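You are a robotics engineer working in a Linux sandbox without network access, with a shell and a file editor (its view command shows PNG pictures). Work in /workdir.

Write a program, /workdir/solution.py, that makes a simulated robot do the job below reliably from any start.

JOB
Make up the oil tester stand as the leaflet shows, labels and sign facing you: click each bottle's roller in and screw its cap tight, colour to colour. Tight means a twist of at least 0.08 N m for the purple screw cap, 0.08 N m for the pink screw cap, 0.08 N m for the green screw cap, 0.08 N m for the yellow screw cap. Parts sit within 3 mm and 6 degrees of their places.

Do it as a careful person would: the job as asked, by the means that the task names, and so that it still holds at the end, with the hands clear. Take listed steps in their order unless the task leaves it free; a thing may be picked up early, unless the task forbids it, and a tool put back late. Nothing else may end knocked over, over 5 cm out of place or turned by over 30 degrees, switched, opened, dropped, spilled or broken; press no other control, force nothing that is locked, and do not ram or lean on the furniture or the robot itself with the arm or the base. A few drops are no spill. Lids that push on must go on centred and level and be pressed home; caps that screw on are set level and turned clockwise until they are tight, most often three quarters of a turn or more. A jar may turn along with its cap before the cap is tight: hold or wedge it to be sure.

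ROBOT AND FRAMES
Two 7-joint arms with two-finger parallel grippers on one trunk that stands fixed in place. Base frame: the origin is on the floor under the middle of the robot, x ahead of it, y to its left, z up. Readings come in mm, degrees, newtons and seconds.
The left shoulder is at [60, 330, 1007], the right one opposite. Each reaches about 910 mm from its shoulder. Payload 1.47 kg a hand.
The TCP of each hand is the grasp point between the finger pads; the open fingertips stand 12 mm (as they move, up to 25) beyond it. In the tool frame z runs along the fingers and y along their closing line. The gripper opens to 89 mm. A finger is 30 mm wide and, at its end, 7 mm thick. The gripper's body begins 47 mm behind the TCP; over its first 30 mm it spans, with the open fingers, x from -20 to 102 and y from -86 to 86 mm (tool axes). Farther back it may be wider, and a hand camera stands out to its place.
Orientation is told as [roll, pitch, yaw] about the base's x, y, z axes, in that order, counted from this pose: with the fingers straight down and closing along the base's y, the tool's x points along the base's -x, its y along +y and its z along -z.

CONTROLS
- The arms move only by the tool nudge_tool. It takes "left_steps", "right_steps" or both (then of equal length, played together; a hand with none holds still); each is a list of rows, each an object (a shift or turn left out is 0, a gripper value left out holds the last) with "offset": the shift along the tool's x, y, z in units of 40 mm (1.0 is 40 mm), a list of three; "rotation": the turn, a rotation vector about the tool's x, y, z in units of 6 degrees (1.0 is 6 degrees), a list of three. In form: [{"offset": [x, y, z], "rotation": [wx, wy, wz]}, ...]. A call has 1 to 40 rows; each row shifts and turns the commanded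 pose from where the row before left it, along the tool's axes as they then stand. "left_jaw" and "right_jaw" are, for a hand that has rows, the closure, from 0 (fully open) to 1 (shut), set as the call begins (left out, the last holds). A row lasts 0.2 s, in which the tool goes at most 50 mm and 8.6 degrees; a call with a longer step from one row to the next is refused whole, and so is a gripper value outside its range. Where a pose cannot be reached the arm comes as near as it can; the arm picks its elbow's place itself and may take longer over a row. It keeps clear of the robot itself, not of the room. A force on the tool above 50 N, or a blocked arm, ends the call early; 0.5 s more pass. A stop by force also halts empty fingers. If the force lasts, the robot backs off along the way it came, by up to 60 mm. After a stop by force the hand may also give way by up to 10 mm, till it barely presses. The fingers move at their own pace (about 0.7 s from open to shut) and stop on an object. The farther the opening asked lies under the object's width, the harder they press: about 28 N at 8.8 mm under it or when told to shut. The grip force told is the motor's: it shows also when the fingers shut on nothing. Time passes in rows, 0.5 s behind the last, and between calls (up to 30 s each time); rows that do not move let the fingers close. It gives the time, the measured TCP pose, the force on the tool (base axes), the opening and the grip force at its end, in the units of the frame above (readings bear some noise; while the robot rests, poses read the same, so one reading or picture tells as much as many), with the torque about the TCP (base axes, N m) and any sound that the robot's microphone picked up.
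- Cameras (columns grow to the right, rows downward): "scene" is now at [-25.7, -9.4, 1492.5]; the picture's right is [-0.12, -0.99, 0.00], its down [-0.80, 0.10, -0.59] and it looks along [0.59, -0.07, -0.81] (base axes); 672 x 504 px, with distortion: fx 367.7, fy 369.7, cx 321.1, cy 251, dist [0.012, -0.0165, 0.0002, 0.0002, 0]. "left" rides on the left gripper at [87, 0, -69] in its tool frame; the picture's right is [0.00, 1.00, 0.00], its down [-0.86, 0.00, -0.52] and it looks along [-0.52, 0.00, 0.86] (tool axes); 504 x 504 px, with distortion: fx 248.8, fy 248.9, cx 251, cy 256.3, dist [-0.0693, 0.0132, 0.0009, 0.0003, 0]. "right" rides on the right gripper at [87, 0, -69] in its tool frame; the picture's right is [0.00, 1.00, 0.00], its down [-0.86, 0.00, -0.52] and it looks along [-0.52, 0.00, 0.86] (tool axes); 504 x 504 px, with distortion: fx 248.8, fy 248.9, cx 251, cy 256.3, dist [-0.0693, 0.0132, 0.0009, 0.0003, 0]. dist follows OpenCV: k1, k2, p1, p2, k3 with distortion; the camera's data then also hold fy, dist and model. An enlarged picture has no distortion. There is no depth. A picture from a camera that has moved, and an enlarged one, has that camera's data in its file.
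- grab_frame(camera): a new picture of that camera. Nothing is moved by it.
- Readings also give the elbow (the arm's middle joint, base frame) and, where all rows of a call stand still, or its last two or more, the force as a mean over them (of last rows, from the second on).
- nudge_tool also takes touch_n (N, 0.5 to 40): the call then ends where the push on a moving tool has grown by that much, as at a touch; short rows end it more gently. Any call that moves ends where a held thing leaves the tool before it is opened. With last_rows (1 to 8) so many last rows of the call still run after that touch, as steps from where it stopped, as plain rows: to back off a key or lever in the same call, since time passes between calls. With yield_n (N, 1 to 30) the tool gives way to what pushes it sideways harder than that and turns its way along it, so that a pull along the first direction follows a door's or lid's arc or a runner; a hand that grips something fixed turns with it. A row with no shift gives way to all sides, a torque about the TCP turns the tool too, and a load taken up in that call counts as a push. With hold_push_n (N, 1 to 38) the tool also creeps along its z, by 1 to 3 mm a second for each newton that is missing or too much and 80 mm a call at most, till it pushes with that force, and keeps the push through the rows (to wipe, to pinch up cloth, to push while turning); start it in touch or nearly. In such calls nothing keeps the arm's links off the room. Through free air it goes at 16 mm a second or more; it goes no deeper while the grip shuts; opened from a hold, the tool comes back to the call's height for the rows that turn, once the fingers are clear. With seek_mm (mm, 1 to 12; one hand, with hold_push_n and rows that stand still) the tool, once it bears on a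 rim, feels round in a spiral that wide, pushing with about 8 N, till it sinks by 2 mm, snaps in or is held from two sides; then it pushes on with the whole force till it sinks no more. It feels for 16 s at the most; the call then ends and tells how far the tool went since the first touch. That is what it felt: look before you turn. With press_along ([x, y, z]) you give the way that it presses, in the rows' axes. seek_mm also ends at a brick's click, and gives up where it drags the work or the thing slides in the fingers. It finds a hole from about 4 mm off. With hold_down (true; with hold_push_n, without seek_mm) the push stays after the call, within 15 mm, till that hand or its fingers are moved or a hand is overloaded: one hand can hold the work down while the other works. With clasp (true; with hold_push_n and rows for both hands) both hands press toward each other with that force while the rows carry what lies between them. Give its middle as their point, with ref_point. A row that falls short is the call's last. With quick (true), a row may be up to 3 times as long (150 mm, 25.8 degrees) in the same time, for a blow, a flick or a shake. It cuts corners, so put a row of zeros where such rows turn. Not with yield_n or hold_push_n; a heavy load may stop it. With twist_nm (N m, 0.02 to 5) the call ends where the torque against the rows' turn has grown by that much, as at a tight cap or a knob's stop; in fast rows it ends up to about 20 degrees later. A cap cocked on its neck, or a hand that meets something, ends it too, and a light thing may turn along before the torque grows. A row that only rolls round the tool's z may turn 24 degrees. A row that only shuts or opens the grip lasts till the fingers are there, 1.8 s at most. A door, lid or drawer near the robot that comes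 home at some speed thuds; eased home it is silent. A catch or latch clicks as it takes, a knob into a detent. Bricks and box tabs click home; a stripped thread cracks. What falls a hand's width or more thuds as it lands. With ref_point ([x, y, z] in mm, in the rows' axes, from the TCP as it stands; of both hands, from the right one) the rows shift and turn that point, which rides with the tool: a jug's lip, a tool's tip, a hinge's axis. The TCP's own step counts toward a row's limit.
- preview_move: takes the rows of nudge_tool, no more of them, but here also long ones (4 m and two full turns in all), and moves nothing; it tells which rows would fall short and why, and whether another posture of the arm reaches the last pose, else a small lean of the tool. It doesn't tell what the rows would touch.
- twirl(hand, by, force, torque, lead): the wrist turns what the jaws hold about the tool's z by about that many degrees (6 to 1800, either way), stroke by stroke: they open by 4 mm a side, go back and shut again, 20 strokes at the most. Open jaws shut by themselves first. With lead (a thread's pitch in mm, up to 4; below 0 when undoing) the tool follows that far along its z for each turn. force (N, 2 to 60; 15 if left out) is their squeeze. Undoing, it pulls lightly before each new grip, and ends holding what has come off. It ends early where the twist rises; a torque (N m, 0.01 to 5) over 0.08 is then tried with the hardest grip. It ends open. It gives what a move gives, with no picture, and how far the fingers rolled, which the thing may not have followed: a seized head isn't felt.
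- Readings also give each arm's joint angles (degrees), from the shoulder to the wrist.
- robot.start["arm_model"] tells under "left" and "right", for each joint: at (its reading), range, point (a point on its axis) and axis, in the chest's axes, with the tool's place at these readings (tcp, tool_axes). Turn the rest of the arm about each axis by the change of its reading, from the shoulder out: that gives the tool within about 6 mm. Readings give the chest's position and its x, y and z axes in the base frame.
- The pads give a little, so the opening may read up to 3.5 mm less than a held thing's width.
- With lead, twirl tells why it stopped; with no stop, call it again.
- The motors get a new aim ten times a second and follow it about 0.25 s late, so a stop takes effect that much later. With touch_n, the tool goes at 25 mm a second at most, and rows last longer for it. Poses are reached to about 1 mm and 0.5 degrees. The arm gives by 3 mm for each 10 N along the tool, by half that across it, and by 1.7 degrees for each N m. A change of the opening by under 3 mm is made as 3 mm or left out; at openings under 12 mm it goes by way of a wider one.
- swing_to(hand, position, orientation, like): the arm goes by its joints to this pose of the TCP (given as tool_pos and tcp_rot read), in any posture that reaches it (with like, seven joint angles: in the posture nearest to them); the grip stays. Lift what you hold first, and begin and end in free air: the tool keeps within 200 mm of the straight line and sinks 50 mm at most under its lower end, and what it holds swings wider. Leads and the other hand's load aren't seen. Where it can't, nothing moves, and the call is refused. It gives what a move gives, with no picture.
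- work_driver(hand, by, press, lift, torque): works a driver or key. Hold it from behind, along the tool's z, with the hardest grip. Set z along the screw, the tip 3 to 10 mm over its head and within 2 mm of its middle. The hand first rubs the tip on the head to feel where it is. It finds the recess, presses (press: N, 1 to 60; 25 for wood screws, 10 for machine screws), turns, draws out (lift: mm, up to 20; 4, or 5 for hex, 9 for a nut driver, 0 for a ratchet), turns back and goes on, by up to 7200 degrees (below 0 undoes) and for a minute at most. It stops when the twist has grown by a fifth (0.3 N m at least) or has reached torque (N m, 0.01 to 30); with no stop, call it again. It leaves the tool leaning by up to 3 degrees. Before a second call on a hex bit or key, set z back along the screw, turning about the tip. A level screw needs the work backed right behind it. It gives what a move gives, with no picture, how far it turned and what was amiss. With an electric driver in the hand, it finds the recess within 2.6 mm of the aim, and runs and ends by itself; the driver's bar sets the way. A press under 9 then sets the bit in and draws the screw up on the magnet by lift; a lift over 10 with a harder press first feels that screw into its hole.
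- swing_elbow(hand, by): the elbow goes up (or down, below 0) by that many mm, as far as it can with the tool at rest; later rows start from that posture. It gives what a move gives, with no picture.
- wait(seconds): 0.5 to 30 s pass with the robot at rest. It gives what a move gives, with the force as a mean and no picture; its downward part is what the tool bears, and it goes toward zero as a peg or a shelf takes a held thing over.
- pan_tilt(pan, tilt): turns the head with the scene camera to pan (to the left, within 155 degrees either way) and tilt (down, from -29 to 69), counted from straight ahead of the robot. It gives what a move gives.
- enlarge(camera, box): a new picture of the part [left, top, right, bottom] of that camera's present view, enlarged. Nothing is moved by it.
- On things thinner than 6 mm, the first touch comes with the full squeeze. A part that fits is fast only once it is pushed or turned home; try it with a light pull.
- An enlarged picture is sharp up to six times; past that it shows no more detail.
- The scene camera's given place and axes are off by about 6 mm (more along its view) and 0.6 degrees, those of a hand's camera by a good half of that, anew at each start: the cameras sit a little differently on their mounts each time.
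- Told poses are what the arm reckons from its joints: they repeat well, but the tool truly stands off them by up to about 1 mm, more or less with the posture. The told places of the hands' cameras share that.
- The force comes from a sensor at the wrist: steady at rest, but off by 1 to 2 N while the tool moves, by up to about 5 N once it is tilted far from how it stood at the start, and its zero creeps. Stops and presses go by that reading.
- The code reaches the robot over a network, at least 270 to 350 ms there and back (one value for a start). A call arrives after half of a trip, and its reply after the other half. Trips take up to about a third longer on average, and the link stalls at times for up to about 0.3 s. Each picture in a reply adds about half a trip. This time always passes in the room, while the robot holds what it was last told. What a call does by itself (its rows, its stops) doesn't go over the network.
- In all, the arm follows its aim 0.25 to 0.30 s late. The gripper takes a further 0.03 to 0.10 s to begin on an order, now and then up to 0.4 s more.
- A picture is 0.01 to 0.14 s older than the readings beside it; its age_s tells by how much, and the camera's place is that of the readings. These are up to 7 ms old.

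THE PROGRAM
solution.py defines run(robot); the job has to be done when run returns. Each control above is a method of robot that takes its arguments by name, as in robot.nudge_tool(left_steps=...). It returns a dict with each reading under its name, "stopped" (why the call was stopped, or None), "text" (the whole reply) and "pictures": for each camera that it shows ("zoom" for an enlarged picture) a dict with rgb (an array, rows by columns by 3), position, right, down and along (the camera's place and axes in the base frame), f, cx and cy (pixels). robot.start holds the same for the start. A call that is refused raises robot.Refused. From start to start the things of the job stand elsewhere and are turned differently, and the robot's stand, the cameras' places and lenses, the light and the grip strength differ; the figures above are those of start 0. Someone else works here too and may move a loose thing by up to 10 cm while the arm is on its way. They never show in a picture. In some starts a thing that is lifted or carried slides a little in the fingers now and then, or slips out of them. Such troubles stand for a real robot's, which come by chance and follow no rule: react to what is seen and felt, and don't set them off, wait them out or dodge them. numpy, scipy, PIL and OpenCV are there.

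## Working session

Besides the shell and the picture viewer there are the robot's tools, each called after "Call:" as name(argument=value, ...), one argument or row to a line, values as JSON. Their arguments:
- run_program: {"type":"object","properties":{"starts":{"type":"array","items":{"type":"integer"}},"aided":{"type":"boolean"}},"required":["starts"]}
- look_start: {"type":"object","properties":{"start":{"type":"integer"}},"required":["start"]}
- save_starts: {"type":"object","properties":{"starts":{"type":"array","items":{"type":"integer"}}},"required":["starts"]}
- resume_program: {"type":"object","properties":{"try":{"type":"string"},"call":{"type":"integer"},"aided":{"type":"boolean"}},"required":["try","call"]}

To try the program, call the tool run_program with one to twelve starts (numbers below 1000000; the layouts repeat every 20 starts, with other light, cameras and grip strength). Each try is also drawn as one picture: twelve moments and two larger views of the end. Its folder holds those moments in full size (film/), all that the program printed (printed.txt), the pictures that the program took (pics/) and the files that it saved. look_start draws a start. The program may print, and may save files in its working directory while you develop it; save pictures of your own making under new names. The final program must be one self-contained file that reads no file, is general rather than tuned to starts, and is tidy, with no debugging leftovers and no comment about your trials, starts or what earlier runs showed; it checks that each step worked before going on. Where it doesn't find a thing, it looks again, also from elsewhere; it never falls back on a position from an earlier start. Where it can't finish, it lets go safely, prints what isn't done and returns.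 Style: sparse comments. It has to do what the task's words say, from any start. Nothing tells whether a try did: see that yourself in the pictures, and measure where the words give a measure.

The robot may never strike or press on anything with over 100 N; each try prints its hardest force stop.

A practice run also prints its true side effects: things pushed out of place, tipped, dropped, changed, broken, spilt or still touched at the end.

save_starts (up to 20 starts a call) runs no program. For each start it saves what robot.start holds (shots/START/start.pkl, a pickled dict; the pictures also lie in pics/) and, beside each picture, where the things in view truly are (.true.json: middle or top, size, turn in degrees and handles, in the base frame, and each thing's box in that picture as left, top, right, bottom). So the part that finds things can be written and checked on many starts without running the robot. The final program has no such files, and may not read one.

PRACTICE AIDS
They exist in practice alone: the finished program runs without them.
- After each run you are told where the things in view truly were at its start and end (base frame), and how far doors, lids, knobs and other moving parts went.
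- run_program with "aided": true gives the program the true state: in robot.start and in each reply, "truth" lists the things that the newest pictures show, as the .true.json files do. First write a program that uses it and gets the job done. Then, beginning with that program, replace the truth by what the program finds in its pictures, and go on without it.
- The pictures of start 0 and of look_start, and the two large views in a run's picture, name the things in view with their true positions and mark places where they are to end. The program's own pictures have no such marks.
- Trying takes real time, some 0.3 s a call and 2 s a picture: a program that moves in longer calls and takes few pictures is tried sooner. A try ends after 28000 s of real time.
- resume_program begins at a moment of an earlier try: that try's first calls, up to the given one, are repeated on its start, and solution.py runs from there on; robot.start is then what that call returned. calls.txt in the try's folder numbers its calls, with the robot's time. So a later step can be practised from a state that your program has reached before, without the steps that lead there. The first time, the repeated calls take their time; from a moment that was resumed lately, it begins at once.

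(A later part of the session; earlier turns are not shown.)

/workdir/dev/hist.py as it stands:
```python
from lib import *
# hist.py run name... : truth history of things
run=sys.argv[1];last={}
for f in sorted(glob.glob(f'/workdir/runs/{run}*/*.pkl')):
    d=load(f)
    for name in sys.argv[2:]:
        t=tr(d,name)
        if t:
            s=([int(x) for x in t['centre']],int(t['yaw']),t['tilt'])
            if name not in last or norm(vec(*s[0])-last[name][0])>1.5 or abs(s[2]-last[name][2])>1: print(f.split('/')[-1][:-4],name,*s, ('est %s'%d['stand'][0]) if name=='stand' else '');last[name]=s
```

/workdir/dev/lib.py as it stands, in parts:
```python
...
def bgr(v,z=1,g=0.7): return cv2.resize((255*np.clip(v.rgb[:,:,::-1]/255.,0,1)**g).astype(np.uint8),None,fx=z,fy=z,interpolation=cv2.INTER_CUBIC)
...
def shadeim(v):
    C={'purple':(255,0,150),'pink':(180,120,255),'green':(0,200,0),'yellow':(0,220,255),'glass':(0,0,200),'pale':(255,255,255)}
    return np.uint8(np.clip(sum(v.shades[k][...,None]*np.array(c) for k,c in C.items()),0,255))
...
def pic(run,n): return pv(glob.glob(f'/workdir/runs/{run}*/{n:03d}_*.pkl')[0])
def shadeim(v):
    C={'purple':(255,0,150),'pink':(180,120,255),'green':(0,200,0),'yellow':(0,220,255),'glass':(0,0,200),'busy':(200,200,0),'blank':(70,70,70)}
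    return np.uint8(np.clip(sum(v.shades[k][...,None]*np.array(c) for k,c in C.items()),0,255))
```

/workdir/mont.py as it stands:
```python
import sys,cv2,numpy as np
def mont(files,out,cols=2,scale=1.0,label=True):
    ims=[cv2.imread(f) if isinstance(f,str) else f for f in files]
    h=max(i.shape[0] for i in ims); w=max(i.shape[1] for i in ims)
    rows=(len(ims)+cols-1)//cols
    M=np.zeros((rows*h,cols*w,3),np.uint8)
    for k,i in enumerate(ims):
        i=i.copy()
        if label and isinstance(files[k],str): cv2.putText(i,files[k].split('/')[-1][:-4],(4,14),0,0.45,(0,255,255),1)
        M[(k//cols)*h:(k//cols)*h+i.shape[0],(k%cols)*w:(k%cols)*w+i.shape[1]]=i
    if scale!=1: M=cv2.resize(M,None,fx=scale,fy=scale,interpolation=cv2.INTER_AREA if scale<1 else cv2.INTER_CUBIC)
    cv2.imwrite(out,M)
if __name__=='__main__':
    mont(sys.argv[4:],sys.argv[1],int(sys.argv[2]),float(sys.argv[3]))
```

Call:
run_program(
  starts=[76,77,78,79,80,81,82,83],
  aided=true,
)

```text
start 76: the program ran to its end; ended at 1487 s after 710 calls; force stops 0; side effects: none; picture: runs/045_start76/film.png
truly, at the start (base frame, mm): calm blend bottle middle [732.0, -200.0, 787.0], turned -76.0 degrees; love blend bottle middle [735.0, -275.0, 787.0], turned -112.0 degrees; luck blend bottle middle [732.0, 220.0, 787.0], turned -99.0 degrees; joy blend bottle middle [735.0, 295.0, 787.0], turned -63.0 degrees; oil sign middle [809.0, 255.0, 813.0], turned -90.0 degrees; scent strip holder middle [802.0, -235.0, 788.0], turned 0.0 degrees; purple roller middle [602.0, 225.0, 764.0], turned 0.0 degrees; purple screw cap middle [665.0, -270.0, 766.0], turned 0.0 degrees; pink roller middle [602.0, -260.0, 764.0], turned 0.0 degrees; pink screw cap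 middle [665.0, 220.0, 766.0], turned 0.0 degrees; green roller middle [602.0, -205.0, 764.0], turned 0.0 degrees; green screw cap middle [665.0, 290.0, 766.0], turned 0.0 degrees; yellow roller middle [602.0, 280.0, 764.0], turned 0.0 degrees; yellow screw cap middle [665.0, -200.0, 766.0], turned 0.0 degrees; door middle [0.0, -672.0, 999.0], turned to 0.0 degrees (shut 0.0, open 100.0)
truly, at the end (base frame, mm): calm blend bottle middle [721.0, 125.0, 797.0], turned -93.0 degrees; love blend bottle middle [721.0, 66.0, 797.0], turned -92.0 degrees; luck blend bottle middle [721.0, 8.0, 797.0], turned -92.0 degrees; joy blend bottle middle [721.0, -50.0, 797.0], turned -93.0 degrees; oil sign middle [778.0, 37.0, 825.0], turned -90.0 degrees; scent strip holder middle [734.0, -109.0, 804.0], turned 60.0 degrees; purple roller middle [721.0, 125.0, 839.0], turned -20.0 degrees; purple screw cap middle [721.0, 125.0, 839.0], turned 77.0 degrees; pink roller middle [721.0, 66.0, 839.0], turned 29.0 degrees; pink screw cap middle [721.0, 66.0, 839.0], turned 36.0 degrees; green roller middle [721.0, 8.0, 839.0], turned 25.0 degrees; green screw cap middle [721.0, 8.0, 839.0], turned 32.0 degrees; yellow roller middle [721.0, -50.0, 839.0], turned -9.0 degrees; yellow screw cap middle [721.0, -50.0, 839.0], turned 81.0 degrees; moon t-shirt middle [785.0, 531.0, 775.0], its own corners (two of the hem, then the upper outer ends) [[810.0, 471.0, 741.0], [763.0, 522.0, 741.0], [797.0, 635.0, 742.0], [825.0, 555.0, 741.0]], the middle of its top edge [806.0, 547.0, 817.0], 17% lying open; oil work board middle [703.0, 10.0, 753.0], turned -90.0 degrees
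truly, parts that move: door turns from 0 (shut) to 100 (open) degrees: 0 at the start, 0 to 0 on the way, 0 at the end
<pi 7/21> <ho 12/17>  end t1487 calls 710 pics 115 real 773

start 77: the program ran to its end; ended at 2423 s after 1054 calls; force stops 0; side effects: none; picture: runs/045_start77/film.png
truly, at the start (base frame, mm): calm blend bottle middle [732.0, -200.0, 787.0], turned -76.0 degrees; love blend bottle middle [735.0, -275.0, 787.0], turned -112.0 degrees; luck blend bottle middle [732.0, 220.0, 787.0], turned -99.0 degrees; joy blend bottle middle [735.0, 295.0, 787.0], turned -63.0 degrees; oil sign middle [809.0, 255.0, 813.0], turned -90.0 degrees; scent strip holder middle [802.0, -235.0, 788.0], turned 0.0 degrees; purple roller middle [602.0, 225.0, 764.0], turned 0.0 degrees; purple screw cap middle [665.0, -270.0, 766.0], turned 0.0 degrees; pink roller middle [602.0, -260.0, 764.0], turned 0.0 degrees; pink screw cap middle [665.0, 220.0, 766.0], turned 0.0 degrees; green roller middle [602.0, -205.0, 764.0], turned 0.0 degrees; green screw cap middle [665.0, 290.0, 766.0], turned 0.0 degrees; yellow roller middle [602.0, 280.0, 764.0], turned 0.0 degrees; yellow screw cap middle [665.0, -200.0, 766.0], turned 0.0 degrees; door middle [0.0, -672.0, 999.0], turned to 0.0 degrees (shut 0.0, open 100.0)
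truly, at the end (base frame, mm): calm blend bottle middle [623.0, 120.0, 762.0], turned -129.0 degrees; love blend bottle middle [718.0, 67.0, 797.0], turned -92.0 degrees; luck blend bottle middle [718.0, 9.0, 797.0], turned -92.0 degrees; joy blend bottle middle [719.0, -49.0, 797.0], turned -92.0 degrees; oil sign middle [775.0, 40.0, 825.0], turned -90.0 degrees; scent strip holder middle [731.0, -107.0, 804.0], turned 104.0 degrees; purple roller middle [602.0, 225.0, 764.0], turned 0.0 degrees; purple screw cap middle [665.0, -270.0, 766.0], turned 0.0 degrees; pink roller middle [718.0, 67.0, 839.0], turned 28.0 degrees; pink screw cap middle [718.0, 67.0, 839.0], turned 35.0 degrees; green roller middle [718.0, 9.0, 839.0], turned 25.0 degrees; green screw cap middle [718.0, 9.0, 839.0], turned 32.0 degrees; yellow roller middle [719.0, -49.0, 839.0], turned -32.0 degrees; yellow screw cap middle [719.0, -49.0, 839.0], turned 81.0 degrees; moon t-shirt middle [785.0, 531.0, 775.0], its own corners (two of the hem, then the upper outer ends) [[810.0, 471.0, 741.0], [763.0, 522.0, 741.0], [797.0, 635.0, 742.0], [825.0, 555.0, 741.0]], the middle of its top edge [806.0, 547.0, 817.0], 17% lying open; oil work board middle [702.0, 10.0, 753.0], turned -90.0 degrees
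truly, parts that move: door turns from 0 (shut) to 100 (open) degrees: 0 at the start, 0 to 0 on the way, 0 at the end
Not done: the purple bottle; it isn't to be seen.
Not done: the purple roller; it could not be begun.
Not done: the purple cap; it could not be begun.
<pu 14/20> [purple-bottle p29: it isn't to be seen] [purple-bottle p39: it isn't to be seen] [purple-bottle p49: it isn't to be seen] [purple-bottle p59: it isn't to be seen] [purple-bottle p69: it isn't to be seen] [purple-bottle p79: it isn't to be seen] ...15 end t2423 calls 1054 pics 231 real 1354

start 78: the program ran to its end; ended at 1854 s after 842 calls; force stops 0; side effects: none; picture: runs/045_start78/film.png
truly, at the start (base frame, mm): calm blend bottle middle [732.0, -200.0, 787.0], turned -76.0 degrees; love blend bottle middle [735.0, -275.0, 787.0], turned -112.0 degrees; luck blend bottle middle [732.0, 220.0, 787.0], turned -99.0 degrees; joy blend bottle middle [735.0, 295.0, 787.0], turned -63.0 degrees; oil sign middle [809.0, 255.0, 813.0], turned -90.0 degrees; scent strip holder middle [802.0, -235.0, 788.0], turned 0.0 degrees; purple roller middle [602.0, 225.0, 764.0], turned 0.0 degrees; purple screw cap middle [665.0, -270.0, 766.0], turned 0.0 degrees; pink roller middle [602.0, -260.0, 764.0], turned 0.0 degrees; pink screw cap middle [665.0, 220.0, 766.0], turned 0.0 degrees; green roller middle [602.0, -205.0, 764.0], turned 0.0 degrees; green screw cap middle [665.0, 290.0, 766.0], turned 0.0 degrees; yellow roller middle [602.0, 280.0, 764.0], turned 0.0 degrees; yellow screw cap middle [665.0, -200.0, 766.0], turned 0.0 degrees; door middle [0.0, -672.0, 999.0], turned to 0.0 degrees (shut 0.0, open 100.0)
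truly, at the end (base frame, mm): calm blend bottle middle [721.0, 125.0, 797.0], turned -93.0 degrees; love blend bottle middle [721.0, 67.0, 797.0], turned -93.0 degrees; luck blend bottle middle [721.0, 9.0, 797.0], turned -92.0 degrees; joy blend bottle middle [720.0, -49.0, 797.0], turned -92.0 degrees; oil sign middle [778.0, 38.0, 825.0], turned -90.0 degrees; scent strip holder middle [734.0, -107.0, 804.0], turned 75.0 degrees; purple roller middle [721.0, 125.0, 839.0], turned -20.0 degrees; purple screw cap middle [721.0, 125.0, 839.0], turned 77.0 degrees; pink roller middle [721.0, 67.0, 839.0], turned 28.0 degrees; pink screw cap middle [721.0, 67.0, 839.0], turned 36.0 degrees; green roller middle [721.0, 9.0, 839.0], turned 25.0 degrees; green screw cap middle [721.0, 9.0, 839.0], turned 32.0 degrees; yellow roller middle [720.0, -49.0, 839.0], turned -32.0 degrees; yellow screw cap middle [720.0, -49.0, 839.0], turned 81.0 degrees; moon t-shirt middle [785.0, 531.0, 775.0], its own corners (two of the hem, then the upper outer ends) [[810.0, 471.0, 741.0], [763.0, 522.0, 741.0], [797.0, 635.0, 742.0], [825.0, 555.0, 741.0]], the middle of its top edge [806.0, 547.0, 817.0], 17% lying open; oil work board middle [703.0, 10.0, 753.0], turned -90.0 degrees
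truly, parts that move: door turns from 0 (shut) to 100 (open) degrees: 0 at the start, 0 to 0 on the way, 0 at the end
<gr 9/20> [green-bottle p41: the grip missed] <ye 10/25>  end t1854 calls 842 pics 141 real 943

start 79: the program ran to its end; ended at 1753 s after 840 calls; force stops 0; side effects: none; picture: runs/045_start79/film.png
truly, at the start (base frame, mm): calm blend bottle middle [732.0, -200.0, 787.0], turned -76.0 degrees; love blend bottle middle [735.0, -275.0, 787.0], turned -112.0 degrees; luck blend bottle middle [732.0, 220.0, 787.0], turned -99.0 degrees; joy blend bottle middle [735.0, 295.0, 787.0], turned -63.0 degrees; oil sign middle [809.0, 255.0, 813.0], turned -90.0 degrees; scent strip holder middle [802.0, -235.0, 788.0], turned 0.0 degrees; purple roller middle [602.0, 225.0, 764.0], turned 0.0 degrees; purple screw cap middle [665.0, -270.0, 766.0], turned 0.0 degrees; pink roller middle [602.0, -260.0, 764.0], turned 0.0 degrees; pink screw cap middle [665.0, 220.0, 766.0], turned 0.0 degrees; green roller middle [602.0, -205.0, 764.0], turned 0.0 degrees; green screw cap middle [665.0, 290.0, 766.0], turned 0.0 degrees; yellow roller middle [602.0, 280.0, 764.0], turned 0.0 degrees; yellow screw cap middle [665.0, -200.0, 766.0], turned 0.0 degrees; oil work board middle [702.0, 10.0, 753.0], turned -90.0 degrees; tester stand middle [737.0, 10.0, 764.0], turned -90.0 degrees
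truly, at the end (base frame, mm): calm blend bottle middle [721.0, 125.0, 797.0], turned -92.0 degrees; love blend bottle middle [721.0, 67.0, 797.0], turned -93.0 degrees; luck blend bottle middle [721.0, 9.0, 797.0], turned -92.0 degrees; joy blend bottle middle [721.0, -49.0, 797.0], turned -92.0 degrees; oil sign middle [777.0, 39.0, 825.0], turned -90.0 degrees; scent strip holder middle [734.0, -109.0, 804.0], turned -85.0 degrees; purple roller middle [721.0, 125.0, 839.0], turned -20.0 degrees; purple screw cap middle [721.0, 125.0, 839.0], turned 77.0 degrees; pink screw cap middle [721.0, 67.0, 839.0], turned 36.0 degrees; green screw cap middle [721.0, 9.0, 839.0], turned 32.0 degrees; yellow roller middle [721.0, -49.0, 839.0], turned -31.0 degrees; yellow screw cap middle [721.0, -49.0, 839.0], turned 81.0 degrees; moon t-shirt middle [785.0, 531.0, 775.0], its own corners (two of the hem, then the upper outer ends) [[810.0, 471.0, 741.0], [763.0, 522.0, 741.0], [797.0, 635.0, 742.0], [825.0, 555.0, 741.0]], the middle of its top edge [806.0, 547.0, 817.0], 17% lying open; oil work board middle [703.0, 10.0, 753.0], turned -90.0 degrees; tester stand middle [739.0, 10.0, 764.0], turned -90.0 degrees
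<pu 4/20> <gr 3/20> <ho 12/17>  end t1753 calls 840 pics 134 real 910

start 80: the program ran to its end; ended at 2101 s after 970 calls; force stops 0; side effects: none; picture: runs/045_start80/film.png
truly, at the start (base frame, mm): calm blend bottle middle [732.0, -200.0, 787.0], turned -76.0 degrees; love blend bottle middle [735.0, -275.0, 787.0], turned -112.0 degrees; luck blend bottle middle [732.0, 220.0, 787.0], turned -99.0 degrees; joy blend bottle middle [735.0, 295.0, 787.0], turned -63.0 degrees; oil sign middle [809.0, 255.0, 813.0], turned -90.0 degrees; scent strip holder middle [802.0, -235.0, 788.0], turned 0.0 degrees; purple roller middle [602.0, 225.0, 764.0], turned 0.0 degrees; purple screw cap middle [665.0, -270.0, 766.0], turned 0.0 degrees; pink roller middle [602.0, -260.0, 764.0], turned 0.0 degrees; pink screw cap middle [665.0, 220.0, 766.0], turned 0.0 degrees; green roller middle [602.0, -205.0, 764.0], turned 0.0 degrees; green screw cap middle [665.0, 290.0, 766.0], turned 0.0 degrees; yellow roller middle [602.0, 280.0, 764.0], turned 0.0 degrees; yellow screw cap middle [665.0, -200.0, 766.0], turned 0.0 degrees; oil work board middle [702.0, 10.0, 753.0], turned -90.0 degrees; tester stand middle [737.0, 10.0, 764.0], turned -90.0 degrees
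truly, at the end (base frame, mm): calm blend bottle middle [721.0, 125.0, 797.0], turned -92.0 degrees; love blend bottle middle [709.0, 49.0, 792.0], turned 118.0 degrees; luck blend bottle middle [626.0, 100.0, 787.0], turned -90.0 degrees; joy blend bottle middle [721.0, -49.0, 797.0], turned -92.0 degrees; oil sign middle [778.0, 38.0, 825.0], turned -90.0 degrees; scent strip holder middle [736.0, -107.0, 804.0], turned 75.0 degrees; purple roller middle [721.0, 125.0, 839.0], turned -19.0 degrees; purple screw cap middle [721.0, 125.0, 839.0], turned 78.0 degrees; pink roller middle [603.0, -260.0, 764.0], turned 0.0 degrees; pink screw cap middle [666.0, 220.0, 766.0], turned 0.0 degrees; green roller middle [603.0, -205.0, 764.0], turned 0.0 degrees; green screw cap middle [666.0, 290.0, 766.0], turned 0.0 degrees; yellow roller middle [721.0, -49.0, 839.0], turned -32.0 degrees; yellow screw cap middle [721.0, -49.0, 839.0], turned 82.0 degrees; moon t-shirt middle [785.0, 531.0, 775.0], its own corners (two of the hem, then the upper outer ends) [[810.0, 471.0, 741.0], [763.0, 522.0, 741.0], [797.0, 635.0, 742.0], [825.0, 555.0, 741.0]], the middle of its top edge [806.0, 547.0, 817.0], 17% lying open; oil work board middle [703.0, 10.0, 753.0], turned -90.0 degrees
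Not done: the pink bottle; it lies where it can't be gripped.
Not done: the green bottle; it could not be begun.
Not done: the pink roller; it could not be begun.
Not done: the green roller; it could not be begun.
Not done: the pink cap; it could not be begun.
Not done: the green cap; it could not be begun.
<pi 14/20> [pink-bottle p31: it lies where it can't] [pink-bottle p33: it lies where it can't] [pink-bottle p35: it lies where it can't] [pink-bottle p37: it lies where it can't] [pink-bottle p39: it lies where it can't] [pink-bottle p41: it lies where it can't] ...16 end t2101 calls 970 pics 176 real 1093

start 81: the program ran to its end; ended at 1440 s after 667 calls; force stops 0; side effects: none; picture: runs/045_start81/film.png
truly, at the start (base frame, mm): calm blend bottle middle [732.0, -200.0, 787.0], turned -76.0 degrees; love blend bottle middle [735.0, -275.0, 787.0], turned -112.0 degrees; luck blend bottle middle [732.0, 220.0, 787.0], turned -99.0 degrees; joy blend bottle middle [735.0, 295.0, 787.0], turned -63.0 degrees; oil sign middle [809.0, 255.0, 813.0], turned -90.0 degrees; scent strip holder middle [802.0, -235.0, 788.0], turned 0.0 degrees; purple roller middle [602.0, 225.0, 764.0], turned 0.0 degrees; purple screw cap middle [665.0, -270.0, 766.0], turned 0.0 degrees; pink roller middle [602.0, -260.0, 764.0], turned 0.0 degrees; pink screw cap middle [665.0, 220.0, 766.0], turned 0.0 degrees; green roller middle [602.0, -205.0, 764.0], turned 0.0 degrees; green screw cap middle [665.0, 290.0, 766.0], turned 0.0 degrees; yellow roller middle [602.0, 280.0, 764.0], turned 0.0 degrees; yellow screw cap middle [665.0, -200.0, 766.0], turned 0.0 degrees; oil work board middle [702.0, 10.0, 753.0], turned -90.0 degrees
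truly, at the end (base frame, mm): calm blend bottle middle [720.0, 125.0, 797.0], turned -92.0 degrees; love blend bottle middle [720.0, 67.0, 797.0], turned -92.0 degrees; luck blend bottle middle [720.0, 9.0, 797.0], turned -93.0 degrees; joy blend bottle middle [720.0, -49.0, 797.0], turned -92.0 degrees; oil sign middle [777.0, 38.0, 825.0], turned -90.0 degrees; scent strip holder middle [732.0, -108.0, 804.0], turned 75.0 degrees; purple roller middle [720.0, 125.0, 839.0], turned -20.0 degrees; purple screw cap middle [720.0, 125.0, 839.0], turned 77.0 degrees; pink roller middle [720.0, 67.0, 839.0], turned 29.0 degrees; pink screw cap middle [720.0, 67.0, 839.0], turned 36.0 degrees; green roller middle [720.0, 9.0, 839.0], turned 24.0 degrees; green screw cap middle [720.0, 9.0, 839.0], turned 32.0 degrees; yellow roller middle [720.0, -49.0, 839.0], turned -32.0 degrees; yellow screw cap middle [720.0, -49.0, 839.0], turned 81.0 degrees; moon t-shirt middle [785.0, 531.0, 775.0], its own corners (two of the hem, then the upper outer ends) [[810.0, 471.0, 741.0], [763.0, 522.0, 741.0], [797.0, 635.0, 742.0], [825.0, 555.0, 741.0]], the middle of its top edge [806.0, 547.0, 817.0], 17% lying open; oil work board middle [702.0, 10.0, 753.0], turned -90.0 degrees
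 end t1440 calls 667 pics 108 real 762

start 82: the program ran to its end; ended at 1863 s after 875 calls; force stops 0; side effects: none; picture: runs/045_start82/film.png
truly, at the start (base frame, mm): calm blend bottle middle [732.0, -200.0, 787.0], turned -76.0 degrees; love blend bottle middle [735.0, -275.0, 787.0], turned -112.0 degrees; luck blend bottle middle [732.0, 220.0, 787.0], turned -99.0 degrees; joy blend bottle middle [735.0, 295.0, 787.0], turned -63.0 degrees; oil sign middle [809.0, 255.0, 813.0], turned -90.0 degrees; scent strip holder middle [802.0, -235.0, 788.0], turned 0.0 degrees; purple roller middle [602.0, 225.0, 764.0], turned 0.0 degrees; purple screw cap middle [665.0, -270.0, 766.0], turned 0.0 degrees; pink roller middle [602.0, -260.0, 764.0], turned 0.0 degrees; pink screw cap middle [665.0, 220.0, 766.0], turned 0.0 degrees; green roller middle [602.0, -205.0, 764.0], turned 0.0 degrees; green screw cap middle [665.0, 290.0, 766.0], turned 0.0 degrees; yellow roller middle [602.0, 280.0, 764.0], turned 0.0 degrees; yellow screw cap middle [665.0, -200.0, 766.0], turned 0.0 degrees; oil work board middle [702.0, 10.0, 753.0], turned -90.0 degrees; tester stand middle [737.0, 10.0, 764.0], turned -90.0 degrees
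truly, at the end (base frame, mm): calm blend bottle middle [721.0, 125.0, 797.0], turned -92.0 degrees; love blend bottle middle [721.0, 67.0, 797.0], turned -92.0 degrees; luck blend bottle middle [721.0, 9.0, 797.0], turned -92.0 degrees; joy blend bottle middle [721.0, -49.0, 797.0], turned -93.0 degrees; oil sign middle [777.0, 39.0, 825.0], turned -90.0 degrees; scent strip holder middle [734.0, -108.0, 804.0], turned 75.0 degrees; purple roller middle [721.0, 125.0, 839.0], turned 70.0 degrees; purple screw cap middle [721.0, 125.0, 839.0], turned 78.0 degrees; pink screw cap middle [721.0, 67.0, 839.0], turned 36.0 degrees; green roller middle [721.0, 9.0, 839.0], turned 25.0 degrees; green screw cap middle [721.0, 9.0, 839.0], turned 58.0 degrees; yellow roller middle [721.0, -49.0, 839.0], turned 58.0 degrees; yellow screw cap middle [721.0, -49.0, 839.0], turned 81.0 degrees; moon t-shirt middle [785.0, 531.0, 775.0], its own corners (two of the hem, then the upper outer ends) [[810.0, 471.0, 741.0], [763.0, 522.0, 741.0], [797.0, 635.0, 742.0], [825.0, 555.0, 741.0]], the middle of its top edge [806.0, 547.0, 817.0], 17% lying open; oil work board middle [703.0, 10.0, 753.0], turned -90.0 degrees; tester stand middle [739.0, 10.0, 764.0], turned -90.0 degrees
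<pi 4/20> <ye 7/25>  end t1863 calls 875 pics 138 real 981

start 83: the program ran to its end; ended at 1651 s after 761 calls; force stops 0; side effects: none; picture: runs/045_start83/film.png
truly, at the start (base frame, mm): calm blend bottle middle [732.0, -200.0, 787.0], turned -76.0 degrees; love blend bottle middle [735.0, -275.0, 787.0], turned -112.0 degrees; luck blend bottle middle [732.0, 220.0, 787.0], turned -99.0 degrees; joy blend bottle middle [735.0, 295.0, 787.0], turned -63.0 degrees; oil sign middle [809.0, 255.0, 813.0], turned -90.0 degrees; scent strip holder middle [802.0, -235.0, 788.0], turned 0.0 degrees; purple roller middle [602.0, 225.0, 764.0], turned 0.0 degrees; purple screw cap middle [665.0, -270.0, 766.0], turned 0.0 degrees; pink roller middle [602.0, -260.0, 764.0], turned 0.0 degrees; pink screw cap middle [665.0, 220.0, 766.0], turned 0.0 degrees; green roller middle [602.0, -205.0, 764.0], turned 0.0 degrees; green screw cap middle [665.0, 290.0, 766.0], turned 0.0 degrees; yellow roller middle [602.0, 280.0, 764.0], turned 0.0 degrees; yellow screw cap middle [665.0, -200.0, 766.0], turned 0.0 degrees; moon t-shirt middle [785.0, 531.0, 775.0], its own corners (two of the hem, then the upper outer ends) [[810.0, 471.0, 741.0], [763.0, 522.0, 741.0], [797.0, 635.0, 742.0], [825.0, 555.0, 741.0]], the middle of its top edge [806.0, 547.0, 817.0], 17% lying open; door middle [0.0, -672.0, 999.0], turned to 0.0 degrees (shut 0.0, open 100.0)
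truly, at the end (base frame, mm): calm blend bottle middle [722.0, 125.0, 797.0], turned -92.0 degrees; love blend bottle middle [722.0, 67.0, 797.0], turned -92.0 degrees; luck blend bottle middle [722.0, 9.0, 797.0], turned -93.0 degrees; joy blend bottle middle [721.0, -49.0, 797.0], turned -92.0 degrees; oil sign middle [778.0, 36.0, 825.0], turned -90.0 degrees; scent strip holder middle [735.0, -109.0, 804.0], turned 74.0 degrees; purple roller middle [722.0, 125.0, 839.0], turned -20.0 degrees; purple screw cap middle [722.0, 125.0, 839.0], turned 77.0 degrees; pink screw cap middle [722.0, 67.0, 839.0], turned 37.0 degrees; green screw cap middle [722.0, 9.0, 839.0], turned 32.0 degrees; yellow roller middle [721.0, -49.0, 839.0], turned -32.0 degrees; yellow screw cap middle [721.0, -49.0, 839.0], turned 80.0 degrees; moon t-shirt middle [785.0, 531.0, 775.0], its own corners (two of the hem, then the upper outer ends) [[810.0, 471.0, 741.0], [763.0, 522.0, 741.0], [797.0, 635.0, 742.0], [825.0, 555.0, 741.0]], the middle of its top edge [806.0, 547.0, 817.0], 17% lying open; oil work board middle [703.0, 10.0, 753.0], turned -90.0 degrees; tester stand middle [740.0, 10.0, 764.0], turned -90.0 degrees
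truly, parts that move: door turns from 0 (shut) to 100 (open) degrees: 0 at the start, 0 to 0 on the way, 0 at the end
<pi 11/21>  end t1651 calls 761 pics 123 real 849
```

```bash
cd /workdir; awk '/^== green cap/{f=1} /^== yellow cap/{f=0} f' runs/045_start82/log.txt | grep -v survey | cut -c1-150; grep "green-cap.*screw" runs/045_start82/moves.txt | cut -c1-95 | tail -22; cd dev; python3 hist.py 045_start82 "green screw"; awk '/^== green cap/{f=1} /^== yellow cap/{f=0} f' ../runs/045_start83/log.txt | grep "torque" | cut -c1-150
```

```text
== green cap t 1263.5 stand P[738.1   9.  778.2] yaw-0.2 axis[ 0.   0.  57.3]
  locate c598 p109 P[596.3 330.9 748.2] yaw0.0 axis[ 0.   0.  57.3] 
  choose c598 p109 plan left h24 pick[ 0. 17.] place[34. 17.] spot[721.    7.4 821.2] open36 
  pinpoint c600 p110 P[596.4 331.2 748.2] yaw-0.0 axis[ 0.   0.  57.3] 
  follow_slide c612 p111 P[-7.3  0.  34.9] yaw-0.0 axis[ 16.8  -0.  -54.8] exp P[-7.  0. 35.] yaw-0.0 axis[ 16.8  -0.  -54.8]
  sight_place c613 p112 [720.2   7.2 821.2] 
   c616 t1310 l [717.5, 5.7, 862.4] [0.4, 17.3, -145.8] F [-0.6, -0.3, 0.1] w 22.9 stopped in row 13 (left hand): the force on the tool changed by as 
  seat c616 p112 None rest [ 0.2  0.2 -0.3]
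   c618 t1314 l [717.1, 7.0, 862.0] [-0.1, 17.5, -178.8] F [-0.9, -0.1, 0.5] w 22.9 stopped in row 7 (left hand): the torque grew by the amount asked;
   c650 t1414 l [719.4, 11.4, 856.8] [-0.2, 17.0, 102.0] F [-0.4, -0.4, 0.1] w 22.9 stopped in row 20 (left hand): the torque grew by the amount asked
   c657 t1430 l [716.7, 5.6, 856.0] [0.0, 16.9, -150.3] F [-0.7, -0.5, 0.8] w 22.9 stopped in row 4 (left hand): the torque grew by the amount asked; 
   c663 t1439 l [716.8, 5.6, 856.0] [0.1, 16.9, -146.7] F [-0.2, -0.5, 0.6] w 22.9 stopped in row 3 (left hand): the torque grew by the amount asked; 
  screw c663 p112 None 
  pinpoint c667 p113 P[720.3   7.5 821.2] yaw34.0 axis[-0.   0.  57.3] 
  inspect c667 p113 P[720.3   7.5 821.2] yaw34.0 axis[-0.   0.  57.3] 
  fit c667 p113 True 
c642 l green-cap set_width<screw<secure<fit [716.9   5.2 858.6] [34 17  0] S629 J [ 34  58  -7 
c643 l green-cap screw<secure<fit [717.    5.2 858.6] [34 17  0] S629 J [ 34  58  -7  51 -10  6
c644 l green-cap screw<secure<fit [720.   11.6 858. ] [-86  17   0] S628 J [  7  60  30  52 -12
c645 l green-cap screw<secure<fit [719.9  11.6 858. ] [-86  17   0] S629 J [  7  60  30  52 -12
c646 l green-cap set_width<screw<secure<fit [720.   11.7 857.1] [-86  17   0] S628 J [  7  60  
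c647 l green-cap screw<secure<fit [717.3   5.7 858.2] [34 17  0] S629 J [ 34  57  -6  52 -11  6
c648 l green-cap set_width<screw<secure<fit [717.    5.6 857.5] [34 17  0] S628 J [ 34  57  -6 
c649 l green-cap screw<secure<fit [717.    5.5 857.4] [34 17  0] S628 J [ 34  57  -6  52 -11  6
c650 l green-cap screw<secure<fit [719.4  11.4 856.8] [-78  17   0] S619 J [  7  58  30  57 -12
c651 l green-cap screw<secure<fit [720.3  11.7 856.6] [-86  17   0] S629 J [  7  61  31  51 -13
c652 l green-cap screw<secure<fit [720.3  11.7 856.6] [-86  17   0] S629 J [  7  61  31  51 -13
c653 l green-cap set_width<screw<secure<fit [720.   11.2 856.3] [-86  17   0] S629 J [  7  61  
c654 l green-cap screw<secure<fit [716.8   5.7 855.3] [34 17  0] S628 J [ 34  58  -8  51 -10  6
c655 l green-cap set_width<screw<secure<fit [716.8   5.6 856.1] [34 17  0] S629 J [ 34  57  -8 
c656 l green-cap screw<secure<fit [716.8   5.5 856. ] [34 17  0] S629 J [ 34  58  -8  51 -10  6
c657 l green-cap screw<secure<fit [716.7   5.6 856. ] [30 17  0] S624 J [ 34  56  -7  55 -10  6
c658 l green-cap screw<secure<fit [716.7   6.  856.1] [30 17  0] S623 J [ 34  56  -7  55 -10  6
c659 l green-cap set_width<screw<secure<fit [716.7   6.  856. ] [30 17  0] S623 J [ 34  56  -7 
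c660 l green-cap screw<secure<fit [716.7   5.9 856.1] [34 17  0] S628 J [ 34  57  -8  52 -10  6
c661 l green-cap set_width<screw<secure<fit [716.8   5.9 856. ] [34 17  0] S629 J [ 34  58  -8 
c662 l green-cap screw<secure<fit [716.9   5.7 856. ] [34 17  0] S629 J [ 34  58  -8  51 -10  6
c663 l green-cap screw<secure<fit [716.8   5.6 856. ] [33 17  0] S628 J [ 34  57  -8  52 -10  6
001__sight_stand green screw [665, 290, 766] 0 0 
050_yellow-bottle_survey green screw [596, 332, 766] 25 0 
111_green-cap_check_hold green screw [674, -25, 895] 60 0 
113_green-cap_inspect green screw [720, 9, 839] 58 0 
   c591 t1275 l [720.5, 11.2, 857.2] [0.4, 16.9, 98.7] F [-0.2, 0.2, 1.2] w 23.3 stopped in row 20 (left hand): the torque grew by the amount asked; t
   c598 t1290 l [717.5, 6.2, 857.1] [0.0, 17.1, -149.6] F [-0.2, -0.2, 1.1] w 22.9 stopped in row 4 (left hand): the torque grew by the amount asked; 
   c604 t1299 l [717.1, 5.4, 857.3] [0.1, 17.2, -147.4] F [-0.7, 0.2, 0.3] w 22.9 stopped in row 3 (left hand): the torque grew by the amount asked; t
```

```bash
cd /workdir/dev; grep -A8 SABOTAGE ../runs/045_start80/log.txt | cut -c1-170 | grep -v survey; grep -A6 SABOTAGE ../runs/045_start77/log.txt | cut -c1-250; python3 hist.py 045_start80 love;python3 hist.py 045_start77 calm; ls ../runs/045_start77 | sed -n 19,28p | paste -sd' '; python3 - <<'E'
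from lib import *
ims=[]
for run,n in (('045_start77',22),('045_start77',20),('045_start80',30),('045_start80',31)):
    v=pic(run,n); ims+= [bgr(v,1)]
    if n==22: ims+=[shadeim(v)]
v=pic('045_start77',25); ims+=[bgr(v,1)]
mont(ims,'/workdir/pics/a.png',3)
E
```

```text
  SABOTAGE pink bottle 14 20 [684.   42.9 872.6]
  fit SETBACK DROP
== pink bottle t 197.0 stand P[736.7   9.8 778.5] yaw-0.1 axis[ 0.   0.  57.3]
  locate c105 p31 P[735.6  23.8 747.5] yaw74.7 axis[-24.6  17.8  48.6] 
  choose c105 p31 None 
  rearrange SETBACK it lies where it can't be gripped
  fit SETBACK it lies where it can't be gripped
--
  SABOTAGE yellow bottle 10 25 [709.5 145.4 928.6]
  fit SETBACK DROP
== yellow bottle t 1044.5 stand P[737.9   9.6 778.5] yaw-0.0 axis[ 0.   0.  57.3]
  label_mark c502 p106 0.96002865 
  find_label c502 p106 P[723.8 193.  748.5] yaw18.0 axis[ 0.   0.  57.3] 
  locate c502 p106 P[723.8 193.  748.5] yaw18.0 axis[ 0.   0.  57.3] 
  choose c502 p106 None 
  choose c502 p106 plan left h48 pick[-72.  15.] place[-90.  15.] spot[626.8  20.1 748.5] open40 
  SABOTAGE purple bottle 14 20 [682.7 102.1 872.7]
  fit SETBACK DROP
== purple bottle t 129.4 stand P[736.9  10.5 777.7] yaw-0.0 axis[ 0.  -0.  57.3]
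  survey c67 p21  {'grB': [732, 220, 747], 'yeB': [735, 295, 747], 'siS': [809, 255, 749], 'piC': [664, 220, 747], 'grC': [664, 290, 747], 'puR': [601, 226, 751], 'yeR': [602, 281, 751], 'puB': [732, -200, 748], 'piB': [735, -275, 748], 'hoH': [802, 
  survey c73 p23  {'grB': [732, 220, 748], 'yeB': [735, 295, 748], 'siS': [809, 255, 749], 'piC': [664, 220, 748], 'grC': [664, 290, 748], 'puR': [602, 225, 752], 'yeR': [602, 280, 752], 'puB': [732, -200, 748], 'piB': [735, -275, 748], 'hoH': [802, 
  survey c81 p26  {'grB': [732, 220, 748], 'yeB': [735, 295, 748], 'siS': [809, 255, 749], 'piC': [664, 220, 748], 'grC': [664, 290, 748], 'puR': [602, 225, 752], 'yeR': [602, 280, 752], 'puB': [732, -200, 748], 'piB': [735, -275, 748], 'hoH': [802, 
  survey c89 p29  {'grB': [731, 220, 748], 'yeB': [735, 296, 748], 'siS': [809, 255, 749], 'piC': [664, 220, 748], 'grC': [664, 290, 748], 'puR': [601, 225, 752], 'yeR': [601, 280, 752], 'puB': [732, -200, 748], 'piB': [735, -275, 748], 'hoH': [802, 
--
  SABOTAGE yellow bottle 17 25 [684.3 -25.3 925.9]
  fit SETBACK DROP
== yellow bottle t 1287.1 stand P[736.   10.4 777.7] yaw0.2 axis[ 0.   0.  57.3]
  survey c553 p165  {'yeB': [659, 45, 760, 'L'], 'siS': [809, 256, 750], 'piC': [664, 220, 748], 'grC': [664, 290, 748], 'puR': [601, 225, 752], 'yeR': [602, 280, 752], 'hoH': [802, -235, 748], 'puC': [665, -271, 748], 'yeC': [665, -200, 748], 'piR':
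  locate c553 p165 P[659.4  45.3 760.5] yaw130.0 axis[-43.9 -36.8   0. ] 
  choose c553 p165 plan right h40 pick[40. 10.  0.] place[-90.  10.] spot[ 626.9 -115.9  760.7] open41.50000000000006 
  pinpoint c557 p166 P[659.4  43.8 760.5] yaw130.0 axis[-43.9 -36.8   0. ] 
--
  SABOTAGE holder 7 17 [ 753.  -187.8  858.2]
  fit SETBACK DROP
== holder t 2239.1 stand P[736.6  10.3 777.7] yaw-0.1 axis[ 0.   0.  57.3]
  survey c973 p220  {'siS': [809, 255, 750], 'puR': [601, 225, 752], 'hoH': [771, -198, 748], 'puC': [666, -270, 748], 'puB': [614, 84, 760, 'L']}
  locate c973 p220 P[ 770.8 -197.8  747.7] yaw0.0 axis[ 0.   0.  57.3] 
  choose c973 p220 plan right h40 pick[ 0. 35.] place[75. 35.] spot[ 731.5 -107.8  763.7] open48 
  pinpoint c975 p221 P[ 771.3 -198.1  747.7] yaw-0.0 axis[ 0.  -0.  57.3] 
001__sight_stand love [735, -275, 787] -112 0 
028_pink-bottle_survey love [706, 49, 792] 88 90 
160_yellow-cap_inspect love [709, 49, 792] 116 90 
001__sight_stand calm [732, -200, 787] -76 0 
020_purple-bottle_survey calm [695, 107, 792] 103 90 
136_pink-bottle_survey calm [623, 120, 762] -131 90 
019_purple-bottle_take.pkl 020_purple-bottle_survey.pkl 021_purple-bottle_survey.pkl 022_purple-bottle_survey.pkl 023_purple-bottle_survey.pkl 024_purple-bottle_survey.pkl 025_purple-bottle_survey.pkl 026_purple-bottle_survey.pkl 027_purple-bottle_survey.pkl 028_purple-bottle_survey.pkl
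```

View /workdir/pics/a.png

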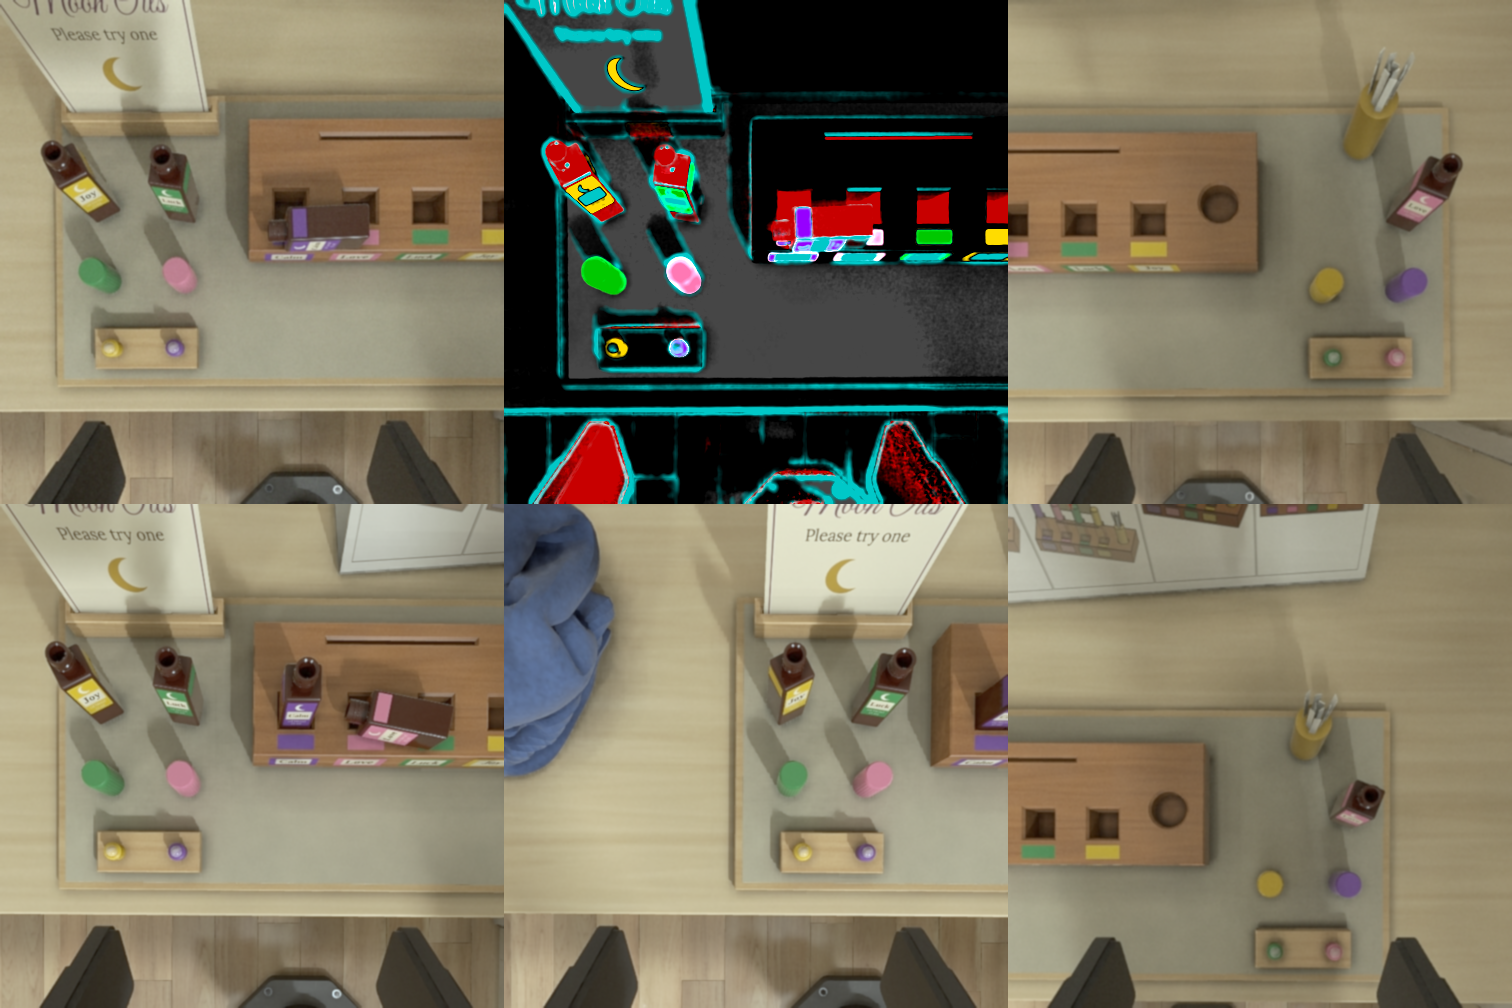

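```bash
cd /workdir/dev; cat w5.py
```

```text
from lib import *
import lib
from multiprocessing import Pool
import re
def groups(run):
    out=[]
    for l in open(run+'/log.txt'):
        m=re.match(r'\s+survey c\d+ p(\d+)',l)
        if m:
            n=int(m[1]);g=[]
            while len(g)<3 and glob.glob(f'{run}/{n:03d}_*_survey.pkl') and (not out or n>out[-1][-1]): g.insert(0,n);n-=1
            if len(g)>=2: out.append(g)
    return out
def one(a):
    run,g=a;vs=[pv(glob.glob(f'{run}/{n:03d}_*.pkl')[0]) for n in g]
    j=Job.__new__(Job);j.stand=vs[-1].stand;j.site=Pose((737,10,j.stand.p[2]));j.loose={};j.delivered=set()
    side=1 if vs[0].d['cam']=='left' else -1;T={}
    for p in LEAFLET_ORDER:
        t=next((t for t in (tr(v.d,tname(p)) for v in vs) if t),None)
        c=j.stand(place_on_stand(p))
        if t and norm(vec(*t['centre'][:2])-c[:2])<9 and t['tilt']<7: j.delivered.add(p)
        elif t: T[p]=t
    for p in LEAFLET_ORDER:
        if p not in T and LEAFLET_ORDER.index(p)<max([LEAFLET_ORDER.index(q) for q in j.delivered],default=0) and p.kind is not SIGN: j.delivered.add(p)
    sc={};_s=lib.search
    def srch(v,p,*a):
        r=_s(v,p,*a);sc[p]=r;return r
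    lib.search=srch;t0=time.time();found=j.find_parts(vs,side);lib.search=_s
    out=[]
    for p,(pose,s) in sc.items():
        t=T.get(p)
        here=t and -30<side*(t['centre'][1]-10)<420 and t['centre'][2]>700
        e=norm(pose(HC[p.kind.name]*UP)-t['centre']) if t and pose else 999
        out.append((run[-11:],g[-1],str(p),bool(here),t and t['tilt'],t and [int(x) for x in t['centre']],round(s,2),round(e,1),pose and round(90-elevation(pose.R[:,2])),time.time()-t0))
    return out
def pick():
    S=[];seen=set()
    for run in sorted(glob.glob('/workdir/runs/03[1-5]_*')):
        if not os.path.exists(run+'/log.txt'): continue
        for g in groups(run):
            d=load(glob.glob(f'{run}/{g[-1]:03d}_*.pkl')[0])
            if not d['truth']: continue
            key={(run,d['cam'],len(g),t['name'],*np.round(vec(*t['centre'])/6)) for t in d['truth'] if t.get('tilt',0)>7 and t['centre'][2]>700 and (t['centre'][1]-10)*(1 if d['cam']=='left' else -1)>-30}
            if key-seen or (run,d['cam']) not in seen and '034' in run: S.append((run,g))
            seen|=key|{(run,d['cam'])}
    return S
if __name__=='__main__':
    S=pick();print(len(S),'surveys')
    with Pool(2) as P: R=[r for o in P.map(one,S,1) for r in o]
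    pickle.dump(R,open('/tmp/w5.pkl','wb'))
    print('time',np.percentile([r[-1] for r in R],[50,100]))
    for k in KIND:
        for name,sel in (('up',lambda t:t<=7),('flat',lambda t:87<=t<=93),('lean',lambda t:7<t<87 or t>93)):
            A=np.array([r[6:8] for r in R if r[3] and k in r[2] and sel(r[4])])
            if len(A): print(k,name,len(A),'score',np.percentile(A[:,0],[0,10,50]),'err',np.percentile(A[:,1],[50,90,100]))
        print(k,'absent max',max([r[6] for r in R if k in r[2] and r[7]>25],default=0))
    for r in R:
        if (r[3] and (r[6]<=.62 or r[7]>8 or abs(r[4]-r[8])>12)) or (r[6]>.62 and r[7]>25): print(*r[:-1])
```

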